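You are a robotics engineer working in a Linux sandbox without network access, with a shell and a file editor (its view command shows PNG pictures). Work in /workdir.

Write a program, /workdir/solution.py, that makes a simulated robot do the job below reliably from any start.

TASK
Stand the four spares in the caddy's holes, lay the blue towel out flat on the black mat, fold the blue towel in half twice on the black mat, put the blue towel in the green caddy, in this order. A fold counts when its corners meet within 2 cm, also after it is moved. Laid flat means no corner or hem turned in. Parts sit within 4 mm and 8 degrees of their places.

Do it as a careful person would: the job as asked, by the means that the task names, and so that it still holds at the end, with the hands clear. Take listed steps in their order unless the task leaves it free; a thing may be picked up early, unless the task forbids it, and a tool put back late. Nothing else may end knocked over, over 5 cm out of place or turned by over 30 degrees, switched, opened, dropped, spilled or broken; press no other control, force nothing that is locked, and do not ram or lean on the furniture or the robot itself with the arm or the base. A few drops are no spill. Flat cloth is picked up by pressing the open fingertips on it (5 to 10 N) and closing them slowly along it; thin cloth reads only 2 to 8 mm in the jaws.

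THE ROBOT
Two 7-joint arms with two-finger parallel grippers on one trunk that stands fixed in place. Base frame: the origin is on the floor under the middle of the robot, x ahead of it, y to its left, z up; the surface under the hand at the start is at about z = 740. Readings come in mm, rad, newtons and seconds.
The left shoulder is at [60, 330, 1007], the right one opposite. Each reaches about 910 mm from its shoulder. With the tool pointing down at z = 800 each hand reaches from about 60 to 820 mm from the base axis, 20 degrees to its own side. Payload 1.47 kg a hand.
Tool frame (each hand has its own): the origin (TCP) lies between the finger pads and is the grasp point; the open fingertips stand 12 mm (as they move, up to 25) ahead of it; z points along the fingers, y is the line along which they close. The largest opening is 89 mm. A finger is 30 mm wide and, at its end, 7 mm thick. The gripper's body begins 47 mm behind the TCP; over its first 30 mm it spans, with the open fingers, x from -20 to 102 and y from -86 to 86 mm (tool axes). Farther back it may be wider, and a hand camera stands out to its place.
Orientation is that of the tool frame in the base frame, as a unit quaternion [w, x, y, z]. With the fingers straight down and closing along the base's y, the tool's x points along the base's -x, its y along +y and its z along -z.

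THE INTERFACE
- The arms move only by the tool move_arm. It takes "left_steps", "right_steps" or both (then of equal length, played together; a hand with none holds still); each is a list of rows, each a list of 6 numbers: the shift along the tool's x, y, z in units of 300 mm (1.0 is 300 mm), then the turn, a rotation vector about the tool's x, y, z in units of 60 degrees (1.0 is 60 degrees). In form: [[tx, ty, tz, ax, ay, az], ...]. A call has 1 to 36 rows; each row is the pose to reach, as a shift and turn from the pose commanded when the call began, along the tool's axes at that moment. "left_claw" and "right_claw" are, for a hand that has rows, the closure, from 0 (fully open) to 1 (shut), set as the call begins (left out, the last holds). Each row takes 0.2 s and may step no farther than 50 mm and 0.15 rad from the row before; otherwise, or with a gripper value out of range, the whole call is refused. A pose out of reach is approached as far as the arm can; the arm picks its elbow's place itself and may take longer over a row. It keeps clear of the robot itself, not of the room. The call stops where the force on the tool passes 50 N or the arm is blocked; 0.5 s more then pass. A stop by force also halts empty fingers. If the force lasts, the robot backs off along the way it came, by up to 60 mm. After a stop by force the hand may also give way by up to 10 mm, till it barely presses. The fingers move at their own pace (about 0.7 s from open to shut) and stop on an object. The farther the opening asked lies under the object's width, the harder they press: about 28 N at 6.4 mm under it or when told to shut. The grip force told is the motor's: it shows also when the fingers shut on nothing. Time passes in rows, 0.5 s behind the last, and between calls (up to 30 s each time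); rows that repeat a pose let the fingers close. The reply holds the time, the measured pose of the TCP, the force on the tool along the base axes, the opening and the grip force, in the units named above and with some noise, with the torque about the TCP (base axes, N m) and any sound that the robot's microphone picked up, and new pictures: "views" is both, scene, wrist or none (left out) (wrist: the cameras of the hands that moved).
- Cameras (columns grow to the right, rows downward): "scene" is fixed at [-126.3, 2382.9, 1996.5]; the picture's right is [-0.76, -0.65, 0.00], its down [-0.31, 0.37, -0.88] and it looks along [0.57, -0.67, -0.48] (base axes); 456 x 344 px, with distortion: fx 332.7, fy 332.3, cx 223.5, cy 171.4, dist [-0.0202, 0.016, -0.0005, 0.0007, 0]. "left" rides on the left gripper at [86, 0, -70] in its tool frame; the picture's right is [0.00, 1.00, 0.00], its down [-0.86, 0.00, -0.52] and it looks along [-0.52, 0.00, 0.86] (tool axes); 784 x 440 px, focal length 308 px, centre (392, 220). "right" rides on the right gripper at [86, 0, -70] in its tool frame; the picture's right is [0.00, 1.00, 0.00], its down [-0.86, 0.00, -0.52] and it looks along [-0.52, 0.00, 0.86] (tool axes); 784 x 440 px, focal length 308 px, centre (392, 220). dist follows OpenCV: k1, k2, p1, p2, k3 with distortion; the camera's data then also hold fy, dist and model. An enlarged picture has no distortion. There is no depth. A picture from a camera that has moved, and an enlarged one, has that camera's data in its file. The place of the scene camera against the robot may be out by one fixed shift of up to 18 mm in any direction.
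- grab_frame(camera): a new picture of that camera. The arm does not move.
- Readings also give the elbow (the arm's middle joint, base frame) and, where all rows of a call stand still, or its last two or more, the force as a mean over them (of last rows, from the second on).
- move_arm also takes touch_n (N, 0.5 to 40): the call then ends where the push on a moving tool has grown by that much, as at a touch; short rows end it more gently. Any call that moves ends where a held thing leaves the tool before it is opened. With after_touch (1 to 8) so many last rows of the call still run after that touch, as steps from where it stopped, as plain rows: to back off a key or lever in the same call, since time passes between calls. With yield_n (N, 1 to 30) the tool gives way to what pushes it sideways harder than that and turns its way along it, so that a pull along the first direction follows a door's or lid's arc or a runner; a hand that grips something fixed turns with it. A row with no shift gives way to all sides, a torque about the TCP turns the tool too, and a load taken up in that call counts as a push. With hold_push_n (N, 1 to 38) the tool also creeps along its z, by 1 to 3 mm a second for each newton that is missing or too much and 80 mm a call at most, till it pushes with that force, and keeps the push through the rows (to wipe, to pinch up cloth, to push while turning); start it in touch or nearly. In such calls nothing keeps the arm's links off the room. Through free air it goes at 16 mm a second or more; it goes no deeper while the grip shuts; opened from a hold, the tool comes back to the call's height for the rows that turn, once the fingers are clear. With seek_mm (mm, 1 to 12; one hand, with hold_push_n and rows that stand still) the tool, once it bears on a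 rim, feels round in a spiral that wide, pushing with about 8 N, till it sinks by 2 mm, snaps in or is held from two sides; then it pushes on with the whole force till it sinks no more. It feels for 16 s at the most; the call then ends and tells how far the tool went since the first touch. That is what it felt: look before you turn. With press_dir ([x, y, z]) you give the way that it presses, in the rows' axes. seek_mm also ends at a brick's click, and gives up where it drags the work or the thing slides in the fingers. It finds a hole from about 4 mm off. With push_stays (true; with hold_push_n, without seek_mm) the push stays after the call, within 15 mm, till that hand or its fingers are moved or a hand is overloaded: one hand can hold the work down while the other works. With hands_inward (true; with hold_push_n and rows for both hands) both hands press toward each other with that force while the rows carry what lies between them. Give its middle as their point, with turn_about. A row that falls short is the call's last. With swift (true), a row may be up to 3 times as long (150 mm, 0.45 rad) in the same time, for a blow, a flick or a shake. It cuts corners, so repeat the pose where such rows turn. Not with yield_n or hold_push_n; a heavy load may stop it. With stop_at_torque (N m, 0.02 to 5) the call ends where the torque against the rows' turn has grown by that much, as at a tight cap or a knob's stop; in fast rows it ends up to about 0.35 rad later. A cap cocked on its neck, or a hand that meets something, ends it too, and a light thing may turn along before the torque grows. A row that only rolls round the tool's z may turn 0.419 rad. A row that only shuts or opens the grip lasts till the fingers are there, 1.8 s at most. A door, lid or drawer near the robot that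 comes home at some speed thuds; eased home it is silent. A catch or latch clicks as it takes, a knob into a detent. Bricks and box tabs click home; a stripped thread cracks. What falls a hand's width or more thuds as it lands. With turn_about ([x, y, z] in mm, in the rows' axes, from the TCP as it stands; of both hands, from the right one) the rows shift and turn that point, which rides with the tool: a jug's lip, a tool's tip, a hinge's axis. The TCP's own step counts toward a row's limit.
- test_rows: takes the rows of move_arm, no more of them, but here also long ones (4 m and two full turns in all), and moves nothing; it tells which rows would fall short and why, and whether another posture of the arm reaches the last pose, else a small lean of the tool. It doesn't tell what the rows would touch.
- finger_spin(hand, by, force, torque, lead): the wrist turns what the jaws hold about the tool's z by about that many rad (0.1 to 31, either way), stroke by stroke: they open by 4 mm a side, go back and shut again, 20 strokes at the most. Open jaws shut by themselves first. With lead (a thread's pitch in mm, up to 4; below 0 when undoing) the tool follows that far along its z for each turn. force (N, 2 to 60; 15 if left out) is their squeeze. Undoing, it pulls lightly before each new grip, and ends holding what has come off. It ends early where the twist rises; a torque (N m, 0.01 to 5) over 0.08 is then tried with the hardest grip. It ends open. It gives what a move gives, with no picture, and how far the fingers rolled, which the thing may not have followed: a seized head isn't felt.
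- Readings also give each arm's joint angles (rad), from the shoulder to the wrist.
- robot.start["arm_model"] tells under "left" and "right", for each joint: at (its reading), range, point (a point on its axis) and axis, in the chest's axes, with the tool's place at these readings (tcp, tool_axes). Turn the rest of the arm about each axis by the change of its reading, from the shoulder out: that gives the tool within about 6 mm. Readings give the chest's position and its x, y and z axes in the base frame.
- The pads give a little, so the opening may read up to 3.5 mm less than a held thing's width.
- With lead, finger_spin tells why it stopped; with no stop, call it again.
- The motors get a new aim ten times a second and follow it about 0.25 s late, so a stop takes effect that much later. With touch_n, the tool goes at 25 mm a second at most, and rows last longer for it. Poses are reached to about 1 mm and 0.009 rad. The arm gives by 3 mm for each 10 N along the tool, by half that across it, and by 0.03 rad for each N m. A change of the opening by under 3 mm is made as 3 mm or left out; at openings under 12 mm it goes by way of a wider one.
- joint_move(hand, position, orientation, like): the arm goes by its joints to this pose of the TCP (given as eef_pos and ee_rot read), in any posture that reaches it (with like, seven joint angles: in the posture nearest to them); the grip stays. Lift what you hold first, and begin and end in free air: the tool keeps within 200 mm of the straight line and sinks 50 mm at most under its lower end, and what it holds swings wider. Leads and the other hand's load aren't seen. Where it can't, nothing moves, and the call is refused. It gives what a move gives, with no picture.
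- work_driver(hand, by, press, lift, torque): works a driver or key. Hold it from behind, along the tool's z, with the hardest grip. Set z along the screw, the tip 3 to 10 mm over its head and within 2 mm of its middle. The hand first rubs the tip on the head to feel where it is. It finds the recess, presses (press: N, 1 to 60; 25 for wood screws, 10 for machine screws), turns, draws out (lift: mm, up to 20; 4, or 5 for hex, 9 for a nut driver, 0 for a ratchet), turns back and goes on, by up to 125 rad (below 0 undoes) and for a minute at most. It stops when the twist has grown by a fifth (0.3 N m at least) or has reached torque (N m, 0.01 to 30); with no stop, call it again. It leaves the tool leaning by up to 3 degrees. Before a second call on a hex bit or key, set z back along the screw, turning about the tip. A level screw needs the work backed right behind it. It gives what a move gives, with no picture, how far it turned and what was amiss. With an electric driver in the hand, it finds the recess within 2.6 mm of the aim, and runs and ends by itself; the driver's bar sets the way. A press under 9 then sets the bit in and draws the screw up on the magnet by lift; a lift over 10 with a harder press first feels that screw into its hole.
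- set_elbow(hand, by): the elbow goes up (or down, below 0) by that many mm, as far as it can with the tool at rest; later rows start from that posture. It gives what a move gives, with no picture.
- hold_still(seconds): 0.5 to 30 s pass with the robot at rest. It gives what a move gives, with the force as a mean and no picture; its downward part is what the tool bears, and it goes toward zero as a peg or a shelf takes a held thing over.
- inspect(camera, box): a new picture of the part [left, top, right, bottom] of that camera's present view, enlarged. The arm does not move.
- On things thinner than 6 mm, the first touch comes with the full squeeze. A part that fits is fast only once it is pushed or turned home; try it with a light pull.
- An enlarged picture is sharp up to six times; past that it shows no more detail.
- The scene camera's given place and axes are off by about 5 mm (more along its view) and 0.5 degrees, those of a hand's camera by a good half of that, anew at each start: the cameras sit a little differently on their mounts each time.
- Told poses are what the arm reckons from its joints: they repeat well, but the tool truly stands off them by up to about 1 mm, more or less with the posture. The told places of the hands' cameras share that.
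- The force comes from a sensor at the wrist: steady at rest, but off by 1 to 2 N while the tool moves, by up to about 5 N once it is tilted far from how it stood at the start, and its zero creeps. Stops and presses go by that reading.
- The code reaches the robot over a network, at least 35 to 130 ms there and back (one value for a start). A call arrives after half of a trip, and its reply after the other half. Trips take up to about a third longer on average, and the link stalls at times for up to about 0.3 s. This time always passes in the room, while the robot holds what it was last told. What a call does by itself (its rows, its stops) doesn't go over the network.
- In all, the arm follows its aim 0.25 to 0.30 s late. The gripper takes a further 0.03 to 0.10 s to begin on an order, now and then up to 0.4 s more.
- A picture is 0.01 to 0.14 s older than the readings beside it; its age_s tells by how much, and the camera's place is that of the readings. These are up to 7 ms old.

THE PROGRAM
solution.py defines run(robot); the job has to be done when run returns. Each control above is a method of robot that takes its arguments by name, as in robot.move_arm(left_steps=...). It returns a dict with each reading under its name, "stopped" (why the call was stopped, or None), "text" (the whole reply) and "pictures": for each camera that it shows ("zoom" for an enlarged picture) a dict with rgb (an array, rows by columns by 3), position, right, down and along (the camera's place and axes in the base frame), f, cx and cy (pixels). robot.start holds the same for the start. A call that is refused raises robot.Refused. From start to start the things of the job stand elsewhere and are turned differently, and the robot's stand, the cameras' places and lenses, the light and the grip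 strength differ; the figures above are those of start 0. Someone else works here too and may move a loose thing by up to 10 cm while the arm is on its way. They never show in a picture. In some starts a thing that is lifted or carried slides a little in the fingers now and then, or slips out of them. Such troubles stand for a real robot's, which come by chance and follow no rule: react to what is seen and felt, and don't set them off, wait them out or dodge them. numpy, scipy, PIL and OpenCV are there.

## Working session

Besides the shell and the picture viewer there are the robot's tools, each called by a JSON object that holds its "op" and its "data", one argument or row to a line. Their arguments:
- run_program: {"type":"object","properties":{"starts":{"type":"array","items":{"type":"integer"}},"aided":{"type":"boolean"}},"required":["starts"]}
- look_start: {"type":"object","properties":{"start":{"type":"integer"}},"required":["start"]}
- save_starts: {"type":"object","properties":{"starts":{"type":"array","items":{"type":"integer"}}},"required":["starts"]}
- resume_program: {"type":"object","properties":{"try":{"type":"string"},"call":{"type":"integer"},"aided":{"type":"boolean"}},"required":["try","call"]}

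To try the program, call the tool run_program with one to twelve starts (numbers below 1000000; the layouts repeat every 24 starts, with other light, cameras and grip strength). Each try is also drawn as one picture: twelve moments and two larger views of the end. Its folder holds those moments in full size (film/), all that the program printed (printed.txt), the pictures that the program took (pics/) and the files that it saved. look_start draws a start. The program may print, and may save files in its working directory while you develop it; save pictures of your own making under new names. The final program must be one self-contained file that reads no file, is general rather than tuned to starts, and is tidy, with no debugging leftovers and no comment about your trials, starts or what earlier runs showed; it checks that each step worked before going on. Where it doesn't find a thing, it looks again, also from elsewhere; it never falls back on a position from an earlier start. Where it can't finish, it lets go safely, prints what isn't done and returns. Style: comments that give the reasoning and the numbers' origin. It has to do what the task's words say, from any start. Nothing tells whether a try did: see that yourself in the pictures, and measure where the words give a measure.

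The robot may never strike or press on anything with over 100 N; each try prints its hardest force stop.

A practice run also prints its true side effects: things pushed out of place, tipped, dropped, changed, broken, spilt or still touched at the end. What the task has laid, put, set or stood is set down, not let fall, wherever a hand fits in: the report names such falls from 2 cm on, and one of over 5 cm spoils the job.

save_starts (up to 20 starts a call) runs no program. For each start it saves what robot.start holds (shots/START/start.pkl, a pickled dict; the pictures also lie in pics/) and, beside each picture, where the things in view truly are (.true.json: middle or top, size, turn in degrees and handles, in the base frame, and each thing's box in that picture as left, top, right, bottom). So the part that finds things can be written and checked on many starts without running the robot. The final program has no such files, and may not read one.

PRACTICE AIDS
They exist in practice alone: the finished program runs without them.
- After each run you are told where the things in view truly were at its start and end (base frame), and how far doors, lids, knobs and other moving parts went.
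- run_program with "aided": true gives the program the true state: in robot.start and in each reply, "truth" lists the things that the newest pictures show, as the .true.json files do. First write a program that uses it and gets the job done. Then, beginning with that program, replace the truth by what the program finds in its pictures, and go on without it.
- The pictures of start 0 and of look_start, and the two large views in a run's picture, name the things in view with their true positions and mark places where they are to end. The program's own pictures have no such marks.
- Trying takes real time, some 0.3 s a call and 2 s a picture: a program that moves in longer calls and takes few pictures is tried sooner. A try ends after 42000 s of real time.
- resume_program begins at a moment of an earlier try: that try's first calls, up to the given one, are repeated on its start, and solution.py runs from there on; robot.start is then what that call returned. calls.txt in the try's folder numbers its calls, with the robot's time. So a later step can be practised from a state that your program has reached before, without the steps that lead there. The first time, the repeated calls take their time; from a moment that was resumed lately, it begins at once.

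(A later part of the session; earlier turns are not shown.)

View /tmp/a.png

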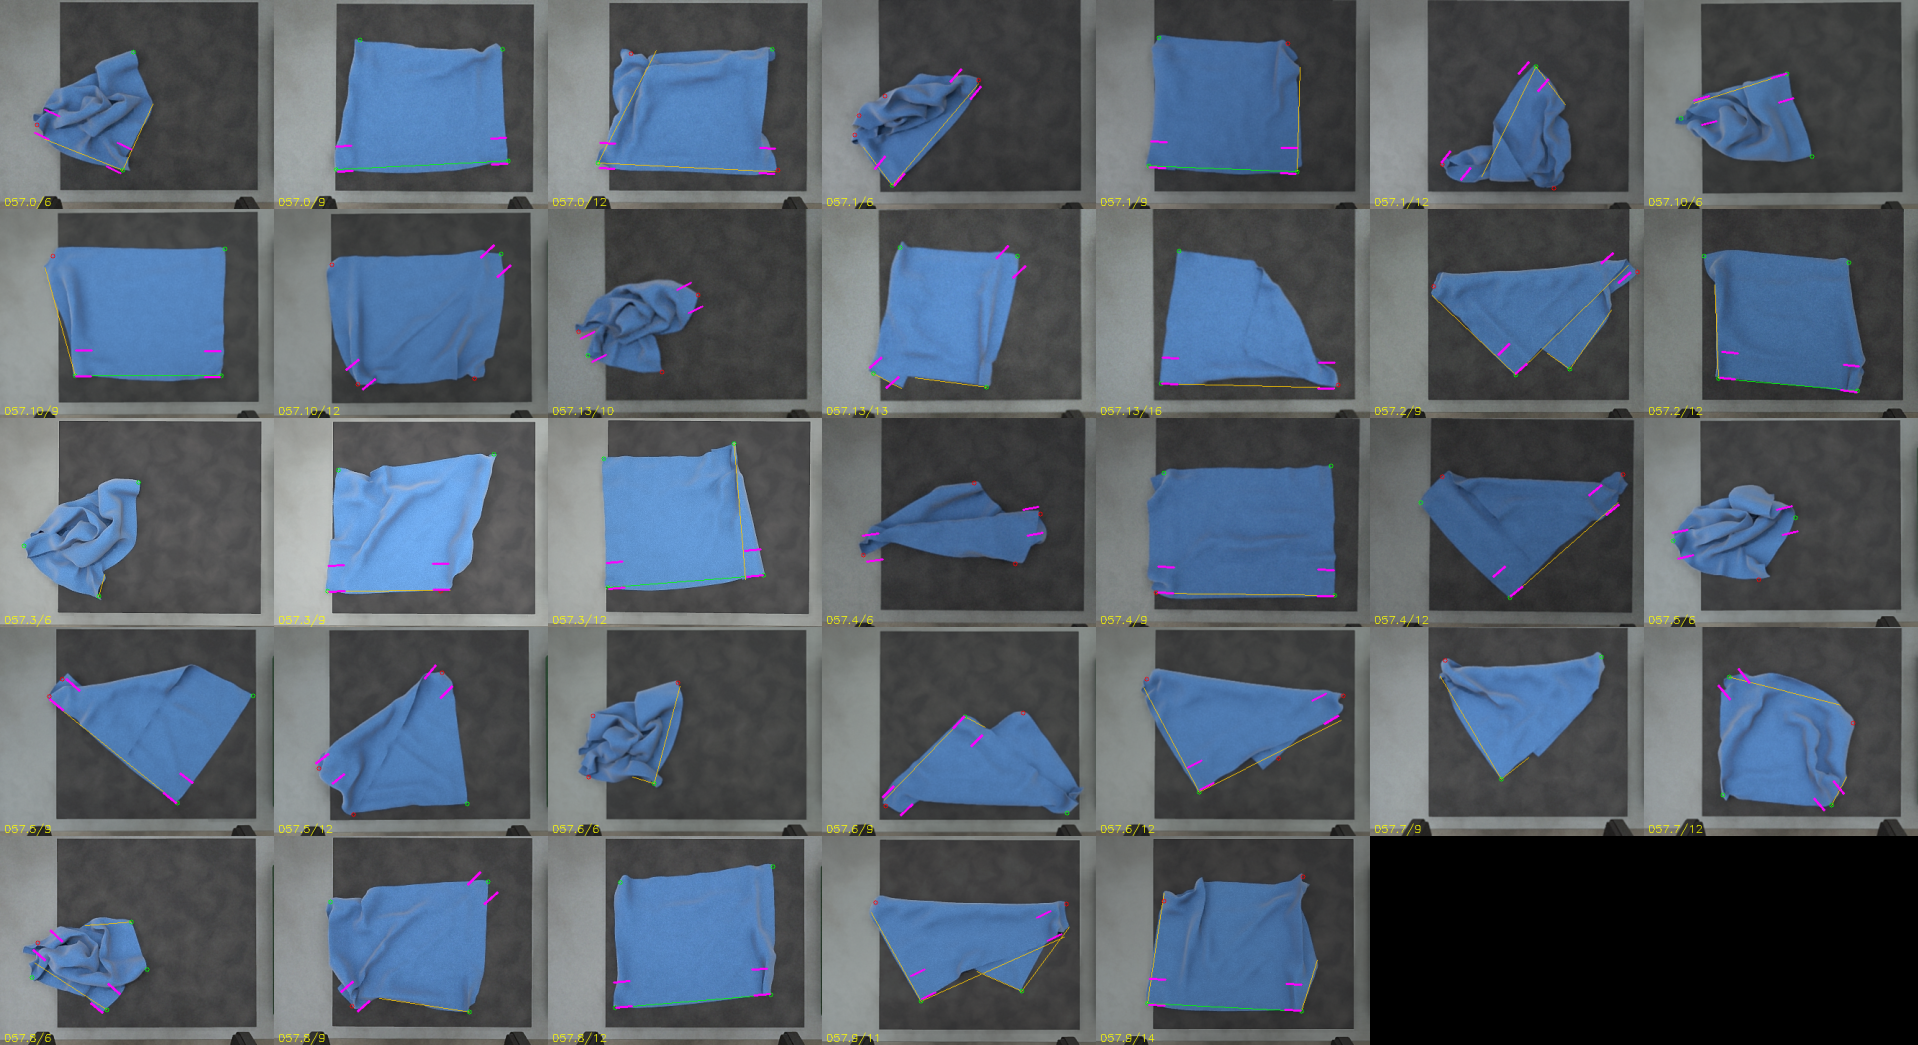

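{"op": "run_program", "data": {
  "starts": [11,12,14,15,16,17,18,19,20,21,22,23],
  "aided": true
}}

```text
start 11: the program ran to its end; ended at 440 s after 235 calls; force stops 0; side effects: none; picture: runs/062_start11/film.png
truly, at the start (base frame, mm): grease pot middle [678.0, -50.0, 770.0], turned -74.0 degrees; oil phial middle [619.0, -136.0, 785.0], turned -127.0 degrees; plug carton middle [670.0, -190.0, 780.0], turned -69.0 degrees; tube spanner middle [716.0, -227.0, 778.0], turned -114.0 degrees; blue towel middle [727.0, 218.0, 759.0], its own corners [[699.0, 221.0, 741.0], [672.0, 152.0, 765.0], [665.0, 182.0, 772.0], [830.0, 277.0, 741.0]], 23% lying open; black mat top [690.0, -85.0, 743.0], turned -90.0 degrees; green caddy top [648.0, -405.0, 744.0], turned -90.0 degrees
truly, at the end (base frame, mm): grease pot middle [795.0, -340.0, 771.0], turned -84.0 degrees; oil phial middle [796.0, -391.0, 786.0], turned -137.0 degrees; plug carton middle [796.0, -434.0, 781.0], turned -90.0 degrees; tube spanner middle [796.0, -474.0, 779.0], turned -125.0 degrees; blue towel middle [680.0, -64.0, 746.0], its own corners [[757.0, 79.0, 748.0], [573.0, 102.0, 766.0], [560.0, -245.0, 744.0], [772.0, -227.0, 761.0]], 85% lying open; black mat top [690.0, -85.0, 743.0], turned -90.0 degrees; green caddy middle [675.0, -405.0, 757.0], turned -90.0 degrees
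116 left []
440 SETBACK the towel would not lie flat
440 [24, 28, 37, 50, 56, 36, 70, 99]
440 real 1371.6

start 12: the program ran to its end; ended at 300 s after 174 calls; force stops 0; side effects: shop towel is still touched; picture: runs/062_start12/film.png
truly, at the start (base frame, mm): grease pot middle [648.0, -10.0, 770.0], turned -77.0 degrees; oil phial middle [664.0, -164.0, 785.0], turned -119.0 degrees; plug carton middle [730.0, -109.0, 780.0], turned -80.0 degrees; tube spanner middle [748.0, -243.0, 778.0], turned -121.0 degrees; blue towel middle [727.0, 218.0, 759.0], its own corners [[699.0, 221.0, 741.0], [672.0, 152.0, 765.0], [665.0, 182.0, 772.0], [830.0, 277.0, 741.0]], 23% lying open; black mat top [690.0, -85.0, 743.0], turned -90.0 degrees; green caddy top [648.0, -405.0, 744.0], turned -90.0 degrees; green caddy middle [675.0, -405.0, 757.0], turned -90.0 degrees
truly, at the end (base frame, mm): grease pot middle [795.0, -340.0, 771.0], turned -87.0 degrees; oil phial middle [795.0, -391.0, 786.0], turned -129.0 degrees; plug carton middle [795.0, -433.0, 781.0], turned -90.0 degrees; tube spanner middle [795.0, -475.0, 779.0], turned -141.0 degrees; blue towel middle [812.0, 54.0, 953.0], its own corners [[722.0, 55.0, 900.0], [799.0, 67.0, 1059.0], [777.0, 76.0, 1084.0], [770.0, 79.0, 839.0]], 9% lying open; black mat top [690.0, -85.0, 743.0], turned -90.0 degrees; green caddy top [648.0, -405.0, 744.0], turned -90.0 degrees
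115 left []
Trying again: the left hand did not reach [ 630. -170. 1103.].
300 SETBACK the left hand did not reach [ 630. -170. 1103.]
300 [24, 33, 46, 27, 34]
300 real 914.1

start 14: the program ran to its end; ended at 639 s after 310 calls; force stops 0; side effects: none; picture: runs/062_start14/film.png
truly, at the start (base frame, mm): grease pot middle [602.0, -81.0, 770.0], turned -89.0 degrees; oil phial middle [722.0, -229.0, 785.0], turned -69.0 degrees; plug carton middle [634.0, -165.0, 780.0], turned -53.0 degrees; tube spanner middle [594.0, -220.0, 778.0], turned -66.0 degrees; blue towel middle [727.0, 218.0, 759.0], its own corners [[699.0, 221.0, 741.0], [672.0, 152.0, 765.0], [665.0, 182.0, 772.0], [830.0, 277.0, 741.0]], 23% lying open; black mat top [690.0, -85.0, 743.0], turned -90.0 degrees; green caddy top [648.0, -405.0, 744.0], turned -90.0 degrees
truly, at the end (base frame, mm): grease pot middle [793.0, -342.0, 771.0], turned -101.0 degrees; oil phial middle [793.0, -391.0, 786.0], turned -62.0 degrees; plug carton middle [793.0, -433.0, 781.0], turned -90.0 degrees; tube spanner middle [794.0, -474.0, 779.0], turned -97.0 degrees; blue towel middle [671.0, -91.0, 746.0], its own corners [[740.0, 97.0, 756.0], [534.0, 68.0, 744.0], [576.0, -281.0, 750.0], [720.0, -231.0, 758.0]], 81% lying open; black mat top [690.0, -85.0, 743.0], turned -90.0 degrees; green caddy top [646.0, -404.0, 744.0], turned -90.0 degrees; green caddy middle [673.0, -404.0, 757.0], turned -90.0 degrees
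Trying again: a move was stopped (stopped in row 3 (right hand): the held thing left the tool; the commanded pose is now the measured one).
Trying again: the plug carton did not go into its hole.
Trying again: the oil phial did not go into its hole.
Trying again: the oil phial did not go into its hole.
326 left []
Trying again: a move was stopped (stopped in row 2 (right hand): the held thing left the tool; the commanded pose is now the measured one).
Trying again: the right hand has no cloth in it.
Trying again: the left hand has no cloth in it.
639 SETBACK the towel would not lie flat
639 [24, 21, 38, 51, 50, 57, 58, 57]
639 real 1664.2

start 15: the program ran to its end; ended at 452 s after 243 calls; force stops 0; side effects: none; picture: runs/062_start15/film.png
truly, at the start (base frame, mm): grease pot middle [712.0, -32.0, 770.0], turned -89.0 degrees; oil phial middle [611.0, -135.0, 785.0], turned -79.0 degrees; plug carton middle [726.0, -142.0, 780.0], turned -99.0 degrees; tube spanner middle [703.0, -223.0, 778.0], turned -125.0 degrees; blue towel middle [727.0, 218.0, 759.0], its own corners [[699.0, 221.0, 741.0], [672.0, 152.0, 765.0], [665.0, 182.0, 772.0], [830.0, 277.0, 741.0]], 23% lying open; black mat top [690.0, -85.0, 743.0], turned -90.0 degrees; green caddy top [648.0, -405.0, 744.0], turned -90.0 degrees; green caddy middle [675.0, -405.0, 757.0], turned -90.0 degrees
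truly, at the end (base frame, mm): grease pot middle [795.0, -341.0, 771.0], turned -104.0 degrees; oil phial middle [796.0, -390.0, 786.0], turned -89.0 degrees; plug carton middle [796.0, -433.0, 781.0], turned -90.0 degrees; tube spanner middle [795.0, -474.0, 779.0], turned -145.0 degrees; blue towel middle [718.0, -69.0, 748.0], its own corners [[741.0, 80.0, 746.0], [625.0, 106.0, 744.0], [582.0, -153.0, 747.0], [736.0, -203.0, 748.0]], 64% lying open; black mat top [690.0, -85.0, 743.0], turned -90.0 degrees; green caddy top [648.0, -405.0, 744.0], turned -90.0 degrees; green caddy middle [675.0, -405.0, 757.0], turned -90.0 degrees
Trying again: the grease pot is not between the fingers.
140 left []
Trying again: a move was stopped (stopped in row 2 (right hand): the held thing left the tool; the commanded pose is now the measured one).
452 SETBACK the towel would not lie flat
452 [23, 28, 43, 64, 72, 67, 71, 68]
452 real 1426.1

start 16: the program ran to its end; ended at 422 s after 223 calls; force stops 0; side effects: none; picture: runs/062_start16/film.png
truly, at the start (base frame, mm): grease pot middle [586.0, -29.0, 770.0], turned -60.0 degrees; oil phial middle [626.0, -98.0, 785.0], turned -75.0 degrees; plug carton middle [687.0, -224.0, 780.0], turned -81.0 degrees; tube spanner middle [734.0, -140.0, 778.0], turned -128.0 degrees; blue towel middle [727.0, 218.0, 759.0], its own corners [[699.0, 221.0, 741.0], [672.0, 152.0, 765.0], [665.0, 182.0, 772.0], [830.0, 277.0, 741.0]], 23% lying open; black mat top [690.0, -85.0, 743.0], turned -90.0 degrees; green caddy top [648.0, -405.0, 744.0], turned -90.0 degrees
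truly, at the end (base frame, mm): grease pot middle [795.0, -341.0, 771.0], turned -70.0 degrees; oil phial middle [795.0, -390.0, 786.0], turned -84.0 degrees; plug carton middle [796.0, -434.0, 781.0], turned -90.0 degrees; tube spanner middle [796.0, -475.0, 779.0], turned -155.0 degrees; blue towel middle [641.0, -83.0, 745.0], its own corners [[519.0, 91.0, 745.0], [771.0, 90.0, 747.0], [771.0, -257.0, 750.0], [514.0, -256.0, 744.0]], 97% lying open; black mat top [690.0, -85.0, 743.0], turned -90.0 degrees; green caddy top [648.0, -405.0, 744.0], turned -90.0 degrees
120 left []
Trying again: the left hand did not reach [ 630. -170. 1103.].
422 [24, 27, 29, 29, 40, 38, 75, 102]
422 real 1361.2

start 17: the program ran to its end; ended at 503 s after 290 calls; force stops 0; side effects: none; picture: runs/062_start17/film.png
truly, at the start (base frame, mm): grease pot middle [589.0, -27.0, 770.0], turned -93.0 degrees; oil phial middle [714.0, -96.0, 785.0], turned -78.0 degrees; plug carton middle [695.0, -189.0, 780.0], turned -120.0 degrees; tube spanner middle [689.0, -240.0, 778.0], turned -114.0 degrees; blue towel middle [727.0, 218.0, 759.0], its own corners [[699.0, 221.0, 741.0], [672.0, 152.0, 765.0], [665.0, 182.0, 772.0], [830.0, 277.0, 741.0]], 23% lying open; black mat top [690.0, -85.0, 743.0], turned -90.0 degrees; green caddy top [648.0, -405.0, 744.0], turned -90.0 degrees
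truly, at the end (base frame, mm): grease pot middle [790.0, -342.0, 771.0], turned -98.0 degrees; oil phial middle [791.0, -391.0, 786.0], turned -88.0 degrees; plug carton middle [791.0, -435.0, 781.0], turned -90.0 degrees; tube spanner middle [791.0, -475.0, 779.0], turned 167.0 degrees; blue towel middle [643.0, -83.0, 745.0], its own corners [[515.0, -257.0, 744.0], [770.0, -260.0, 749.0], [775.0, 89.0, 748.0], [522.0, 93.0, 744.0]], 100% lying open; black mat top [690.0, -85.0, 743.0], turned -90.0 degrees; green caddy top [644.0, -407.0, 744.0], turned -90.0 degrees
Trying again: the grease pot does not stand in its hole.
Trying again: no spare with an empty hole is to be seen.
Trying again: no spare with an empty hole is to be seen.
Trying again: no spare with an empty hole is to be seen.
Trying again: no spare with an empty hole is to be seen.
Trying again: no spare with an empty hole is to be seen.
Trying again: no spare with an empty hole is to be seen.
Trying again: no spare with an empty hole is to be seen.
Trying again: no spare with an empty hole is to be seen.
Trying again: no spare with an empty hole is to be seen.
Trying again: no spare with an empty hole is to be seen.
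Trying again: no spare with an empty hole is to be seen.
Trying again: no spare with an empty hole is to be seen.
278 left ['grease pot']
503 [24, 23, 35, 45, 68, 105]
503 real 1196.9

start 18: the program ran to its end; ended at 302 s after 171 calls; force stops 0; side effects: none; picture: runs/062_start18/film.png
truly, at the start (base frame, mm): grease pot middle [747.0, -139.0, 770.0], turned -97.0 degrees; oil phial middle [660.0, -145.0, 785.0], turned -76.0 degrees; plug carton middle [686.0, -212.0, 780.0], turned -85.0 degrees; tube spanner middle [609.0, -142.0, 778.0], turned -120.0 degrees; blue towel middle [727.0, 218.0, 759.0], its own corners [[699.0, 221.0, 741.0], [672.0, 152.0, 765.0], [665.0, 182.0, 772.0], [830.0, 277.0, 741.0]], 23% lying open; black mat top [690.0, -85.0, 743.0], turned -90.0 degrees; green caddy top [648.0, -405.0, 744.0], turned -90.0 degrees; green caddy middle [675.0, -405.0, 757.0], turned -90.0 degrees
truly, at the end (base frame, mm): grease pot middle [795.0, -340.0, 771.0], turned -107.0 degrees; oil phial middle [796.0, -392.0, 786.0], turned -84.0 degrees; plug carton middle [795.0, -434.0, 781.0], turned -89.0 degrees; tube spanner middle [795.0, -473.0, 779.0], turned -150.0 degrees; blue towel middle [642.0, -83.0, 744.0], its own corners [[772.0, 92.0, 744.0], [519.0, 97.0, 744.0], [513.0, -259.0, 744.0], [768.0, -262.0, 750.0]], 100% lying open; black mat top [690.0, -85.0, 743.0], turned -90.0 degrees; green caddy top [648.0, -405.0, 744.0], turned -90.0 degrees
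114 left []
302 [24, 31, 56, 84, 105]
302 real 826.6

start 19: the program ran to its end; ended at 432 s after 236 calls; force stops 0; side effects: none; picture: runs/062_start19/film.png
truly, at the start (base frame, mm): grease pot middle [679.0, -54.0, 770.0], turned -61.0 degrees; oil phial middle [674.0, -121.0, 785.0], turned -125.0 degrees; plug carton middle [685.0, -195.0, 780.0], turned -120.0 degrees; tube spanner middle [608.0, -235.0, 778.0], turned -90.0 degrees; blue towel middle [727.0, 218.0, 759.0], its own corners [[699.0, 221.0, 741.0], [672.0, 152.0, 765.0], [665.0, 182.0, 772.0], [830.0, 277.0, 741.0]], 23% lying open; black mat top [690.0, -85.0, 743.0], turned -90.0 degrees; green caddy top [648.0, -405.0, 744.0], turned -90.0 degrees
truly, at the end (base frame, mm): grease pot middle [795.0, -342.0, 771.0], turned -31.0 degrees; oil phial middle [795.0, -391.0, 786.0], turned -135.0 degrees; plug carton middle [795.0, -434.0, 781.0], turned -180.0 degrees; tube spanner middle [795.0, -474.0, 779.0], turned -110.0 degrees; blue towel middle [652.0, -92.0, 745.0], its own corners [[774.0, 88.0, 744.0], [518.0, 79.0, 750.0], [532.0, -274.0, 744.0], [780.0, -256.0, 755.0]], 98% lying open; black mat top [690.0, -85.0, 743.0], turned -90.0 degrees; green caddy top [648.0, -405.0, 744.0], turned -90.0 degrees; green caddy middle [675.0, -405.0, 757.0], turned -90.0 degrees
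117 left []
Trying again: the left hand did not reach [ 630. -170. 1103.].
Trying again: a move was stopped (stopped in row 2 (left hand): the held thing left the tool; the commanded pose is now the measured one).
432 SETBACK the towel would not lie flat
432 [24, 31, 41, 49, 42, 76, 91, 87]
432 real 1284.5

start 20: the program ran to its end; ended at 554 s after 309 calls; force stops 0; side effects: none; picture: runs/062_start20/film.png
truly, at the start (base frame, mm): grease pot middle [593.0, -143.0, 770.0], turned -111.0 degrees; oil phial middle [715.0, -130.0, 785.0], turned -65.0 degrees; plug carton middle [743.0, -186.0, 780.0], turned -61.0 degrees; tube spanner middle [590.0, -204.0, 778.0], turned -57.0 degrees; blue towel middle [727.0, 218.0, 759.0], its own corners [[699.0, 221.0, 741.0], [672.0, 152.0, 765.0], [665.0, 182.0, 772.0], [830.0, 277.0, 741.0]], 23% lying open; black mat top [690.0, -85.0, 743.0], turned -90.0 degrees; green caddy top [648.0, -405.0, 744.0], turned -90.0 degrees; green caddy middle [675.0, -405.0, 757.0], turned -90.0 degrees
truly, at the end (base frame, mm): grease pot middle [796.0, -341.0, 771.0], turned -122.0 degrees; oil phial middle [795.0, -392.0, 786.0], turned -76.0 degrees; plug carton middle [795.0, -434.0, 781.0], turned -90.0 degrees; tube spanner middle [795.0, -475.0, 779.0], turned -95.0 degrees; blue towel middle [647.0, -82.0, 745.0], its own corners [[772.0, -260.0, 746.0], [518.0, -256.0, 745.0], [527.0, 98.0, 744.0], [775.0, 90.0, 758.0]], 98% lying open; black mat top [690.0, -85.0, 743.0], turned -90.0 degrees; green caddy top [648.0, -405.0, 744.0], turned -90.0 degrees
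Trying again: a move was stopped (stopped in row 3 (right hand): the held thing left the tool; the commanded pose is now the measured one).
Trying again: the plug carton did not go into its hole.
Trying again: the plug carton is not between the fingers.
Trying again: the plug carton did not go into its hole.
Trying again: the plug carton is not between the fingers.
Trying again: the plug carton is not between the fingers.
296 left []
554 [24, 27, 25, 56, 89, 85, 105]
554 real 1348.9

start 21: the program ran to its end; ended at 609 s after 343 calls; force stops 0; side effects: none; picture: runs/062_start21/film.png
truly, at the start (base frame, mm): grease pot middle [597.0, -22.0, 770.0], turned -73.0 degrees; oil phial middle [684.0, -98.0, 785.0], turned -107.0 degrees; plug carton middle [639.0, -207.0, 780.0], turned -96.0 degrees; tube spanner middle [749.0, -205.0, 778.0], turned -53.0 degrees; blue towel middle [727.0, 218.0, 759.0], its own corners [[699.0, 221.0, 741.0], [672.0, 152.0, 765.0], [665.0, 182.0, 772.0], [830.0, 277.0, 741.0]], 23% lying open; black mat top [690.0, -85.0, 743.0], turned -90.0 degrees; green caddy top [648.0, -405.0, 744.0], turned -90.0 degrees
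truly, at the end (base frame, mm): grease pot middle [795.0, -342.0, 771.0], turned -93.0 degrees; oil phial middle [795.0, -390.0, 786.0], turned -119.0 degrees; plug carton middle [796.0, -433.0, 781.0], turned -90.0 degrees; tube spanner middle [795.0, -475.0, 779.0], turned -83.0 degrees; blue towel middle [665.0, -78.0, 745.0], its own corners [[742.0, -258.0, 752.0], [539.0, -246.0, 744.0], [553.0, 109.0, 744.0], [759.0, 90.0, 756.0]], 89% lying open; black mat top [690.0, -85.0, 743.0], turned -90.0 degrees; green caddy middle [675.0, -405.0, 757.0], turned -90.0 degrees
Trying again: the grease pot is not between the fingers.
Trying again: the grease pot is not between the fingers.
Trying again: the grease pot is not between the fingers.
Trying again: the grease pot is not between the fingers.
Trying again: the grease pot is not between the fingers.
Trying again: the grease pot is not between the fingers.
Trying again: the grease pot is not between the fingers.
Trying again: the grease pot is not between the fingers.
266 left []
609 SETBACK the towel would not lie flat
609 [24, 23, 51, 38, 45, 57, 84, 104]
609 real 1565.7

start 22: the program ran to its end; ended at 441 s after 240 calls; force stops 0; side effects: none; picture: runs/062_start22/film.png
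truly, at the start (base frame, mm): grease pot middle [664.0, -43.0, 770.0], turned -50.0 degrees; oil phial middle [722.0, -187.0, 785.0], turned -96.0 degrees; plug carton middle [649.0, -165.0, 780.0], turned -115.0 degrees; tube spanner middle [636.0, -214.0, 778.0], turned -108.0 degrees; blue towel middle [727.0, 218.0, 759.0], its own corners [[699.0, 221.0, 741.0], [672.0, 152.0, 765.0], [665.0, 182.0, 772.0], [830.0, 277.0, 741.0]], 23% lying open; black mat top [690.0, -85.0, 743.0], turned -90.0 degrees; green caddy top [648.0, -405.0, 744.0], turned -90.0 degrees
truly, at the end (base frame, mm): grease pot middle [795.0, -342.0, 771.0], turned -60.0 degrees; oil phial middle [795.0, -391.0, 786.0], turned -106.0 degrees; plug carton middle [796.0, -434.0, 781.0], turned -90.0 degrees; tube spanner middle [795.0, -475.0, 779.0], turned -179.0 degrees; blue towel middle [691.0, -76.0, 747.0], its own corners [[587.0, -258.0, 748.0], [735.0, -232.0, 746.0], [747.0, 95.0, 747.0], [574.0, 92.0, 751.0]], 76% lying open; black mat top [690.0, -85.0, 743.0], turned -90.0 degrees; green caddy middle [675.0, -405.0, 757.0], turned -90.0 degrees
116 left []
Trying again: the left hand did not reach [ 590.  126. 1113.].
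441 SETBACK the towel would not lie flat
441 [24, 29, 30, 57, 84, 41, 52, 72]
441 real 1451.1

start 23: the program ran to its end; ended at 458 s after 245 calls; force stops 0; side effects: none; picture: runs/062_start23/film.png
truly, at the start (base frame, mm): grease pot middle [605.0, -60.0, 770.0], turned -112.0 degrees; oil phial middle [683.0, -120.0, 785.0], turned -62.0 degrees; plug carton middle [679.0, -190.0, 780.0], turned -114.0 degrees; tube spanner middle [659.0, -234.0, 778.0], turned -102.0 degrees; blue towel middle [727.0, 218.0, 759.0], its own corners [[699.0, 221.0, 741.0], [672.0, 152.0, 765.0], [665.0, 182.0, 772.0], [830.0, 277.0, 741.0]], 23% lying open; black mat top [690.0, -85.0, 743.0], turned -90.0 degrees; green caddy top [648.0, -405.0, 744.0], turned -90.0 degrees; green caddy middle [675.0, -405.0, 757.0], turned -90.0 degrees
truly, at the end (base frame, mm): grease pot middle [793.0, -343.0, 771.0], turned -119.0 degrees; oil phial middle [791.0, -393.0, 786.0], turned -72.0 degrees; plug carton middle [792.0, -436.0, 781.0], turned 180.0 degrees; tube spanner middle [792.0, -477.0, 779.0], turned -173.0 degrees; blue towel middle [642.0, -85.0, 745.0], its own corners [[773.0, 93.0, 744.0], [516.0, 90.0, 746.0], [517.0, -263.0, 744.0], [770.0, -263.0, 745.0]], 100% lying open; black mat top [690.0, -85.0, 743.0], turned -90.0 degrees; green caddy top [645.0, -407.0, 744.0], turned -90.0 degrees
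Trying again: the grease pot is not between the fingers.
154 left []
458 [24, 31, 51, 36, 51, 61, 76, 104]
458 real 1402.7
```

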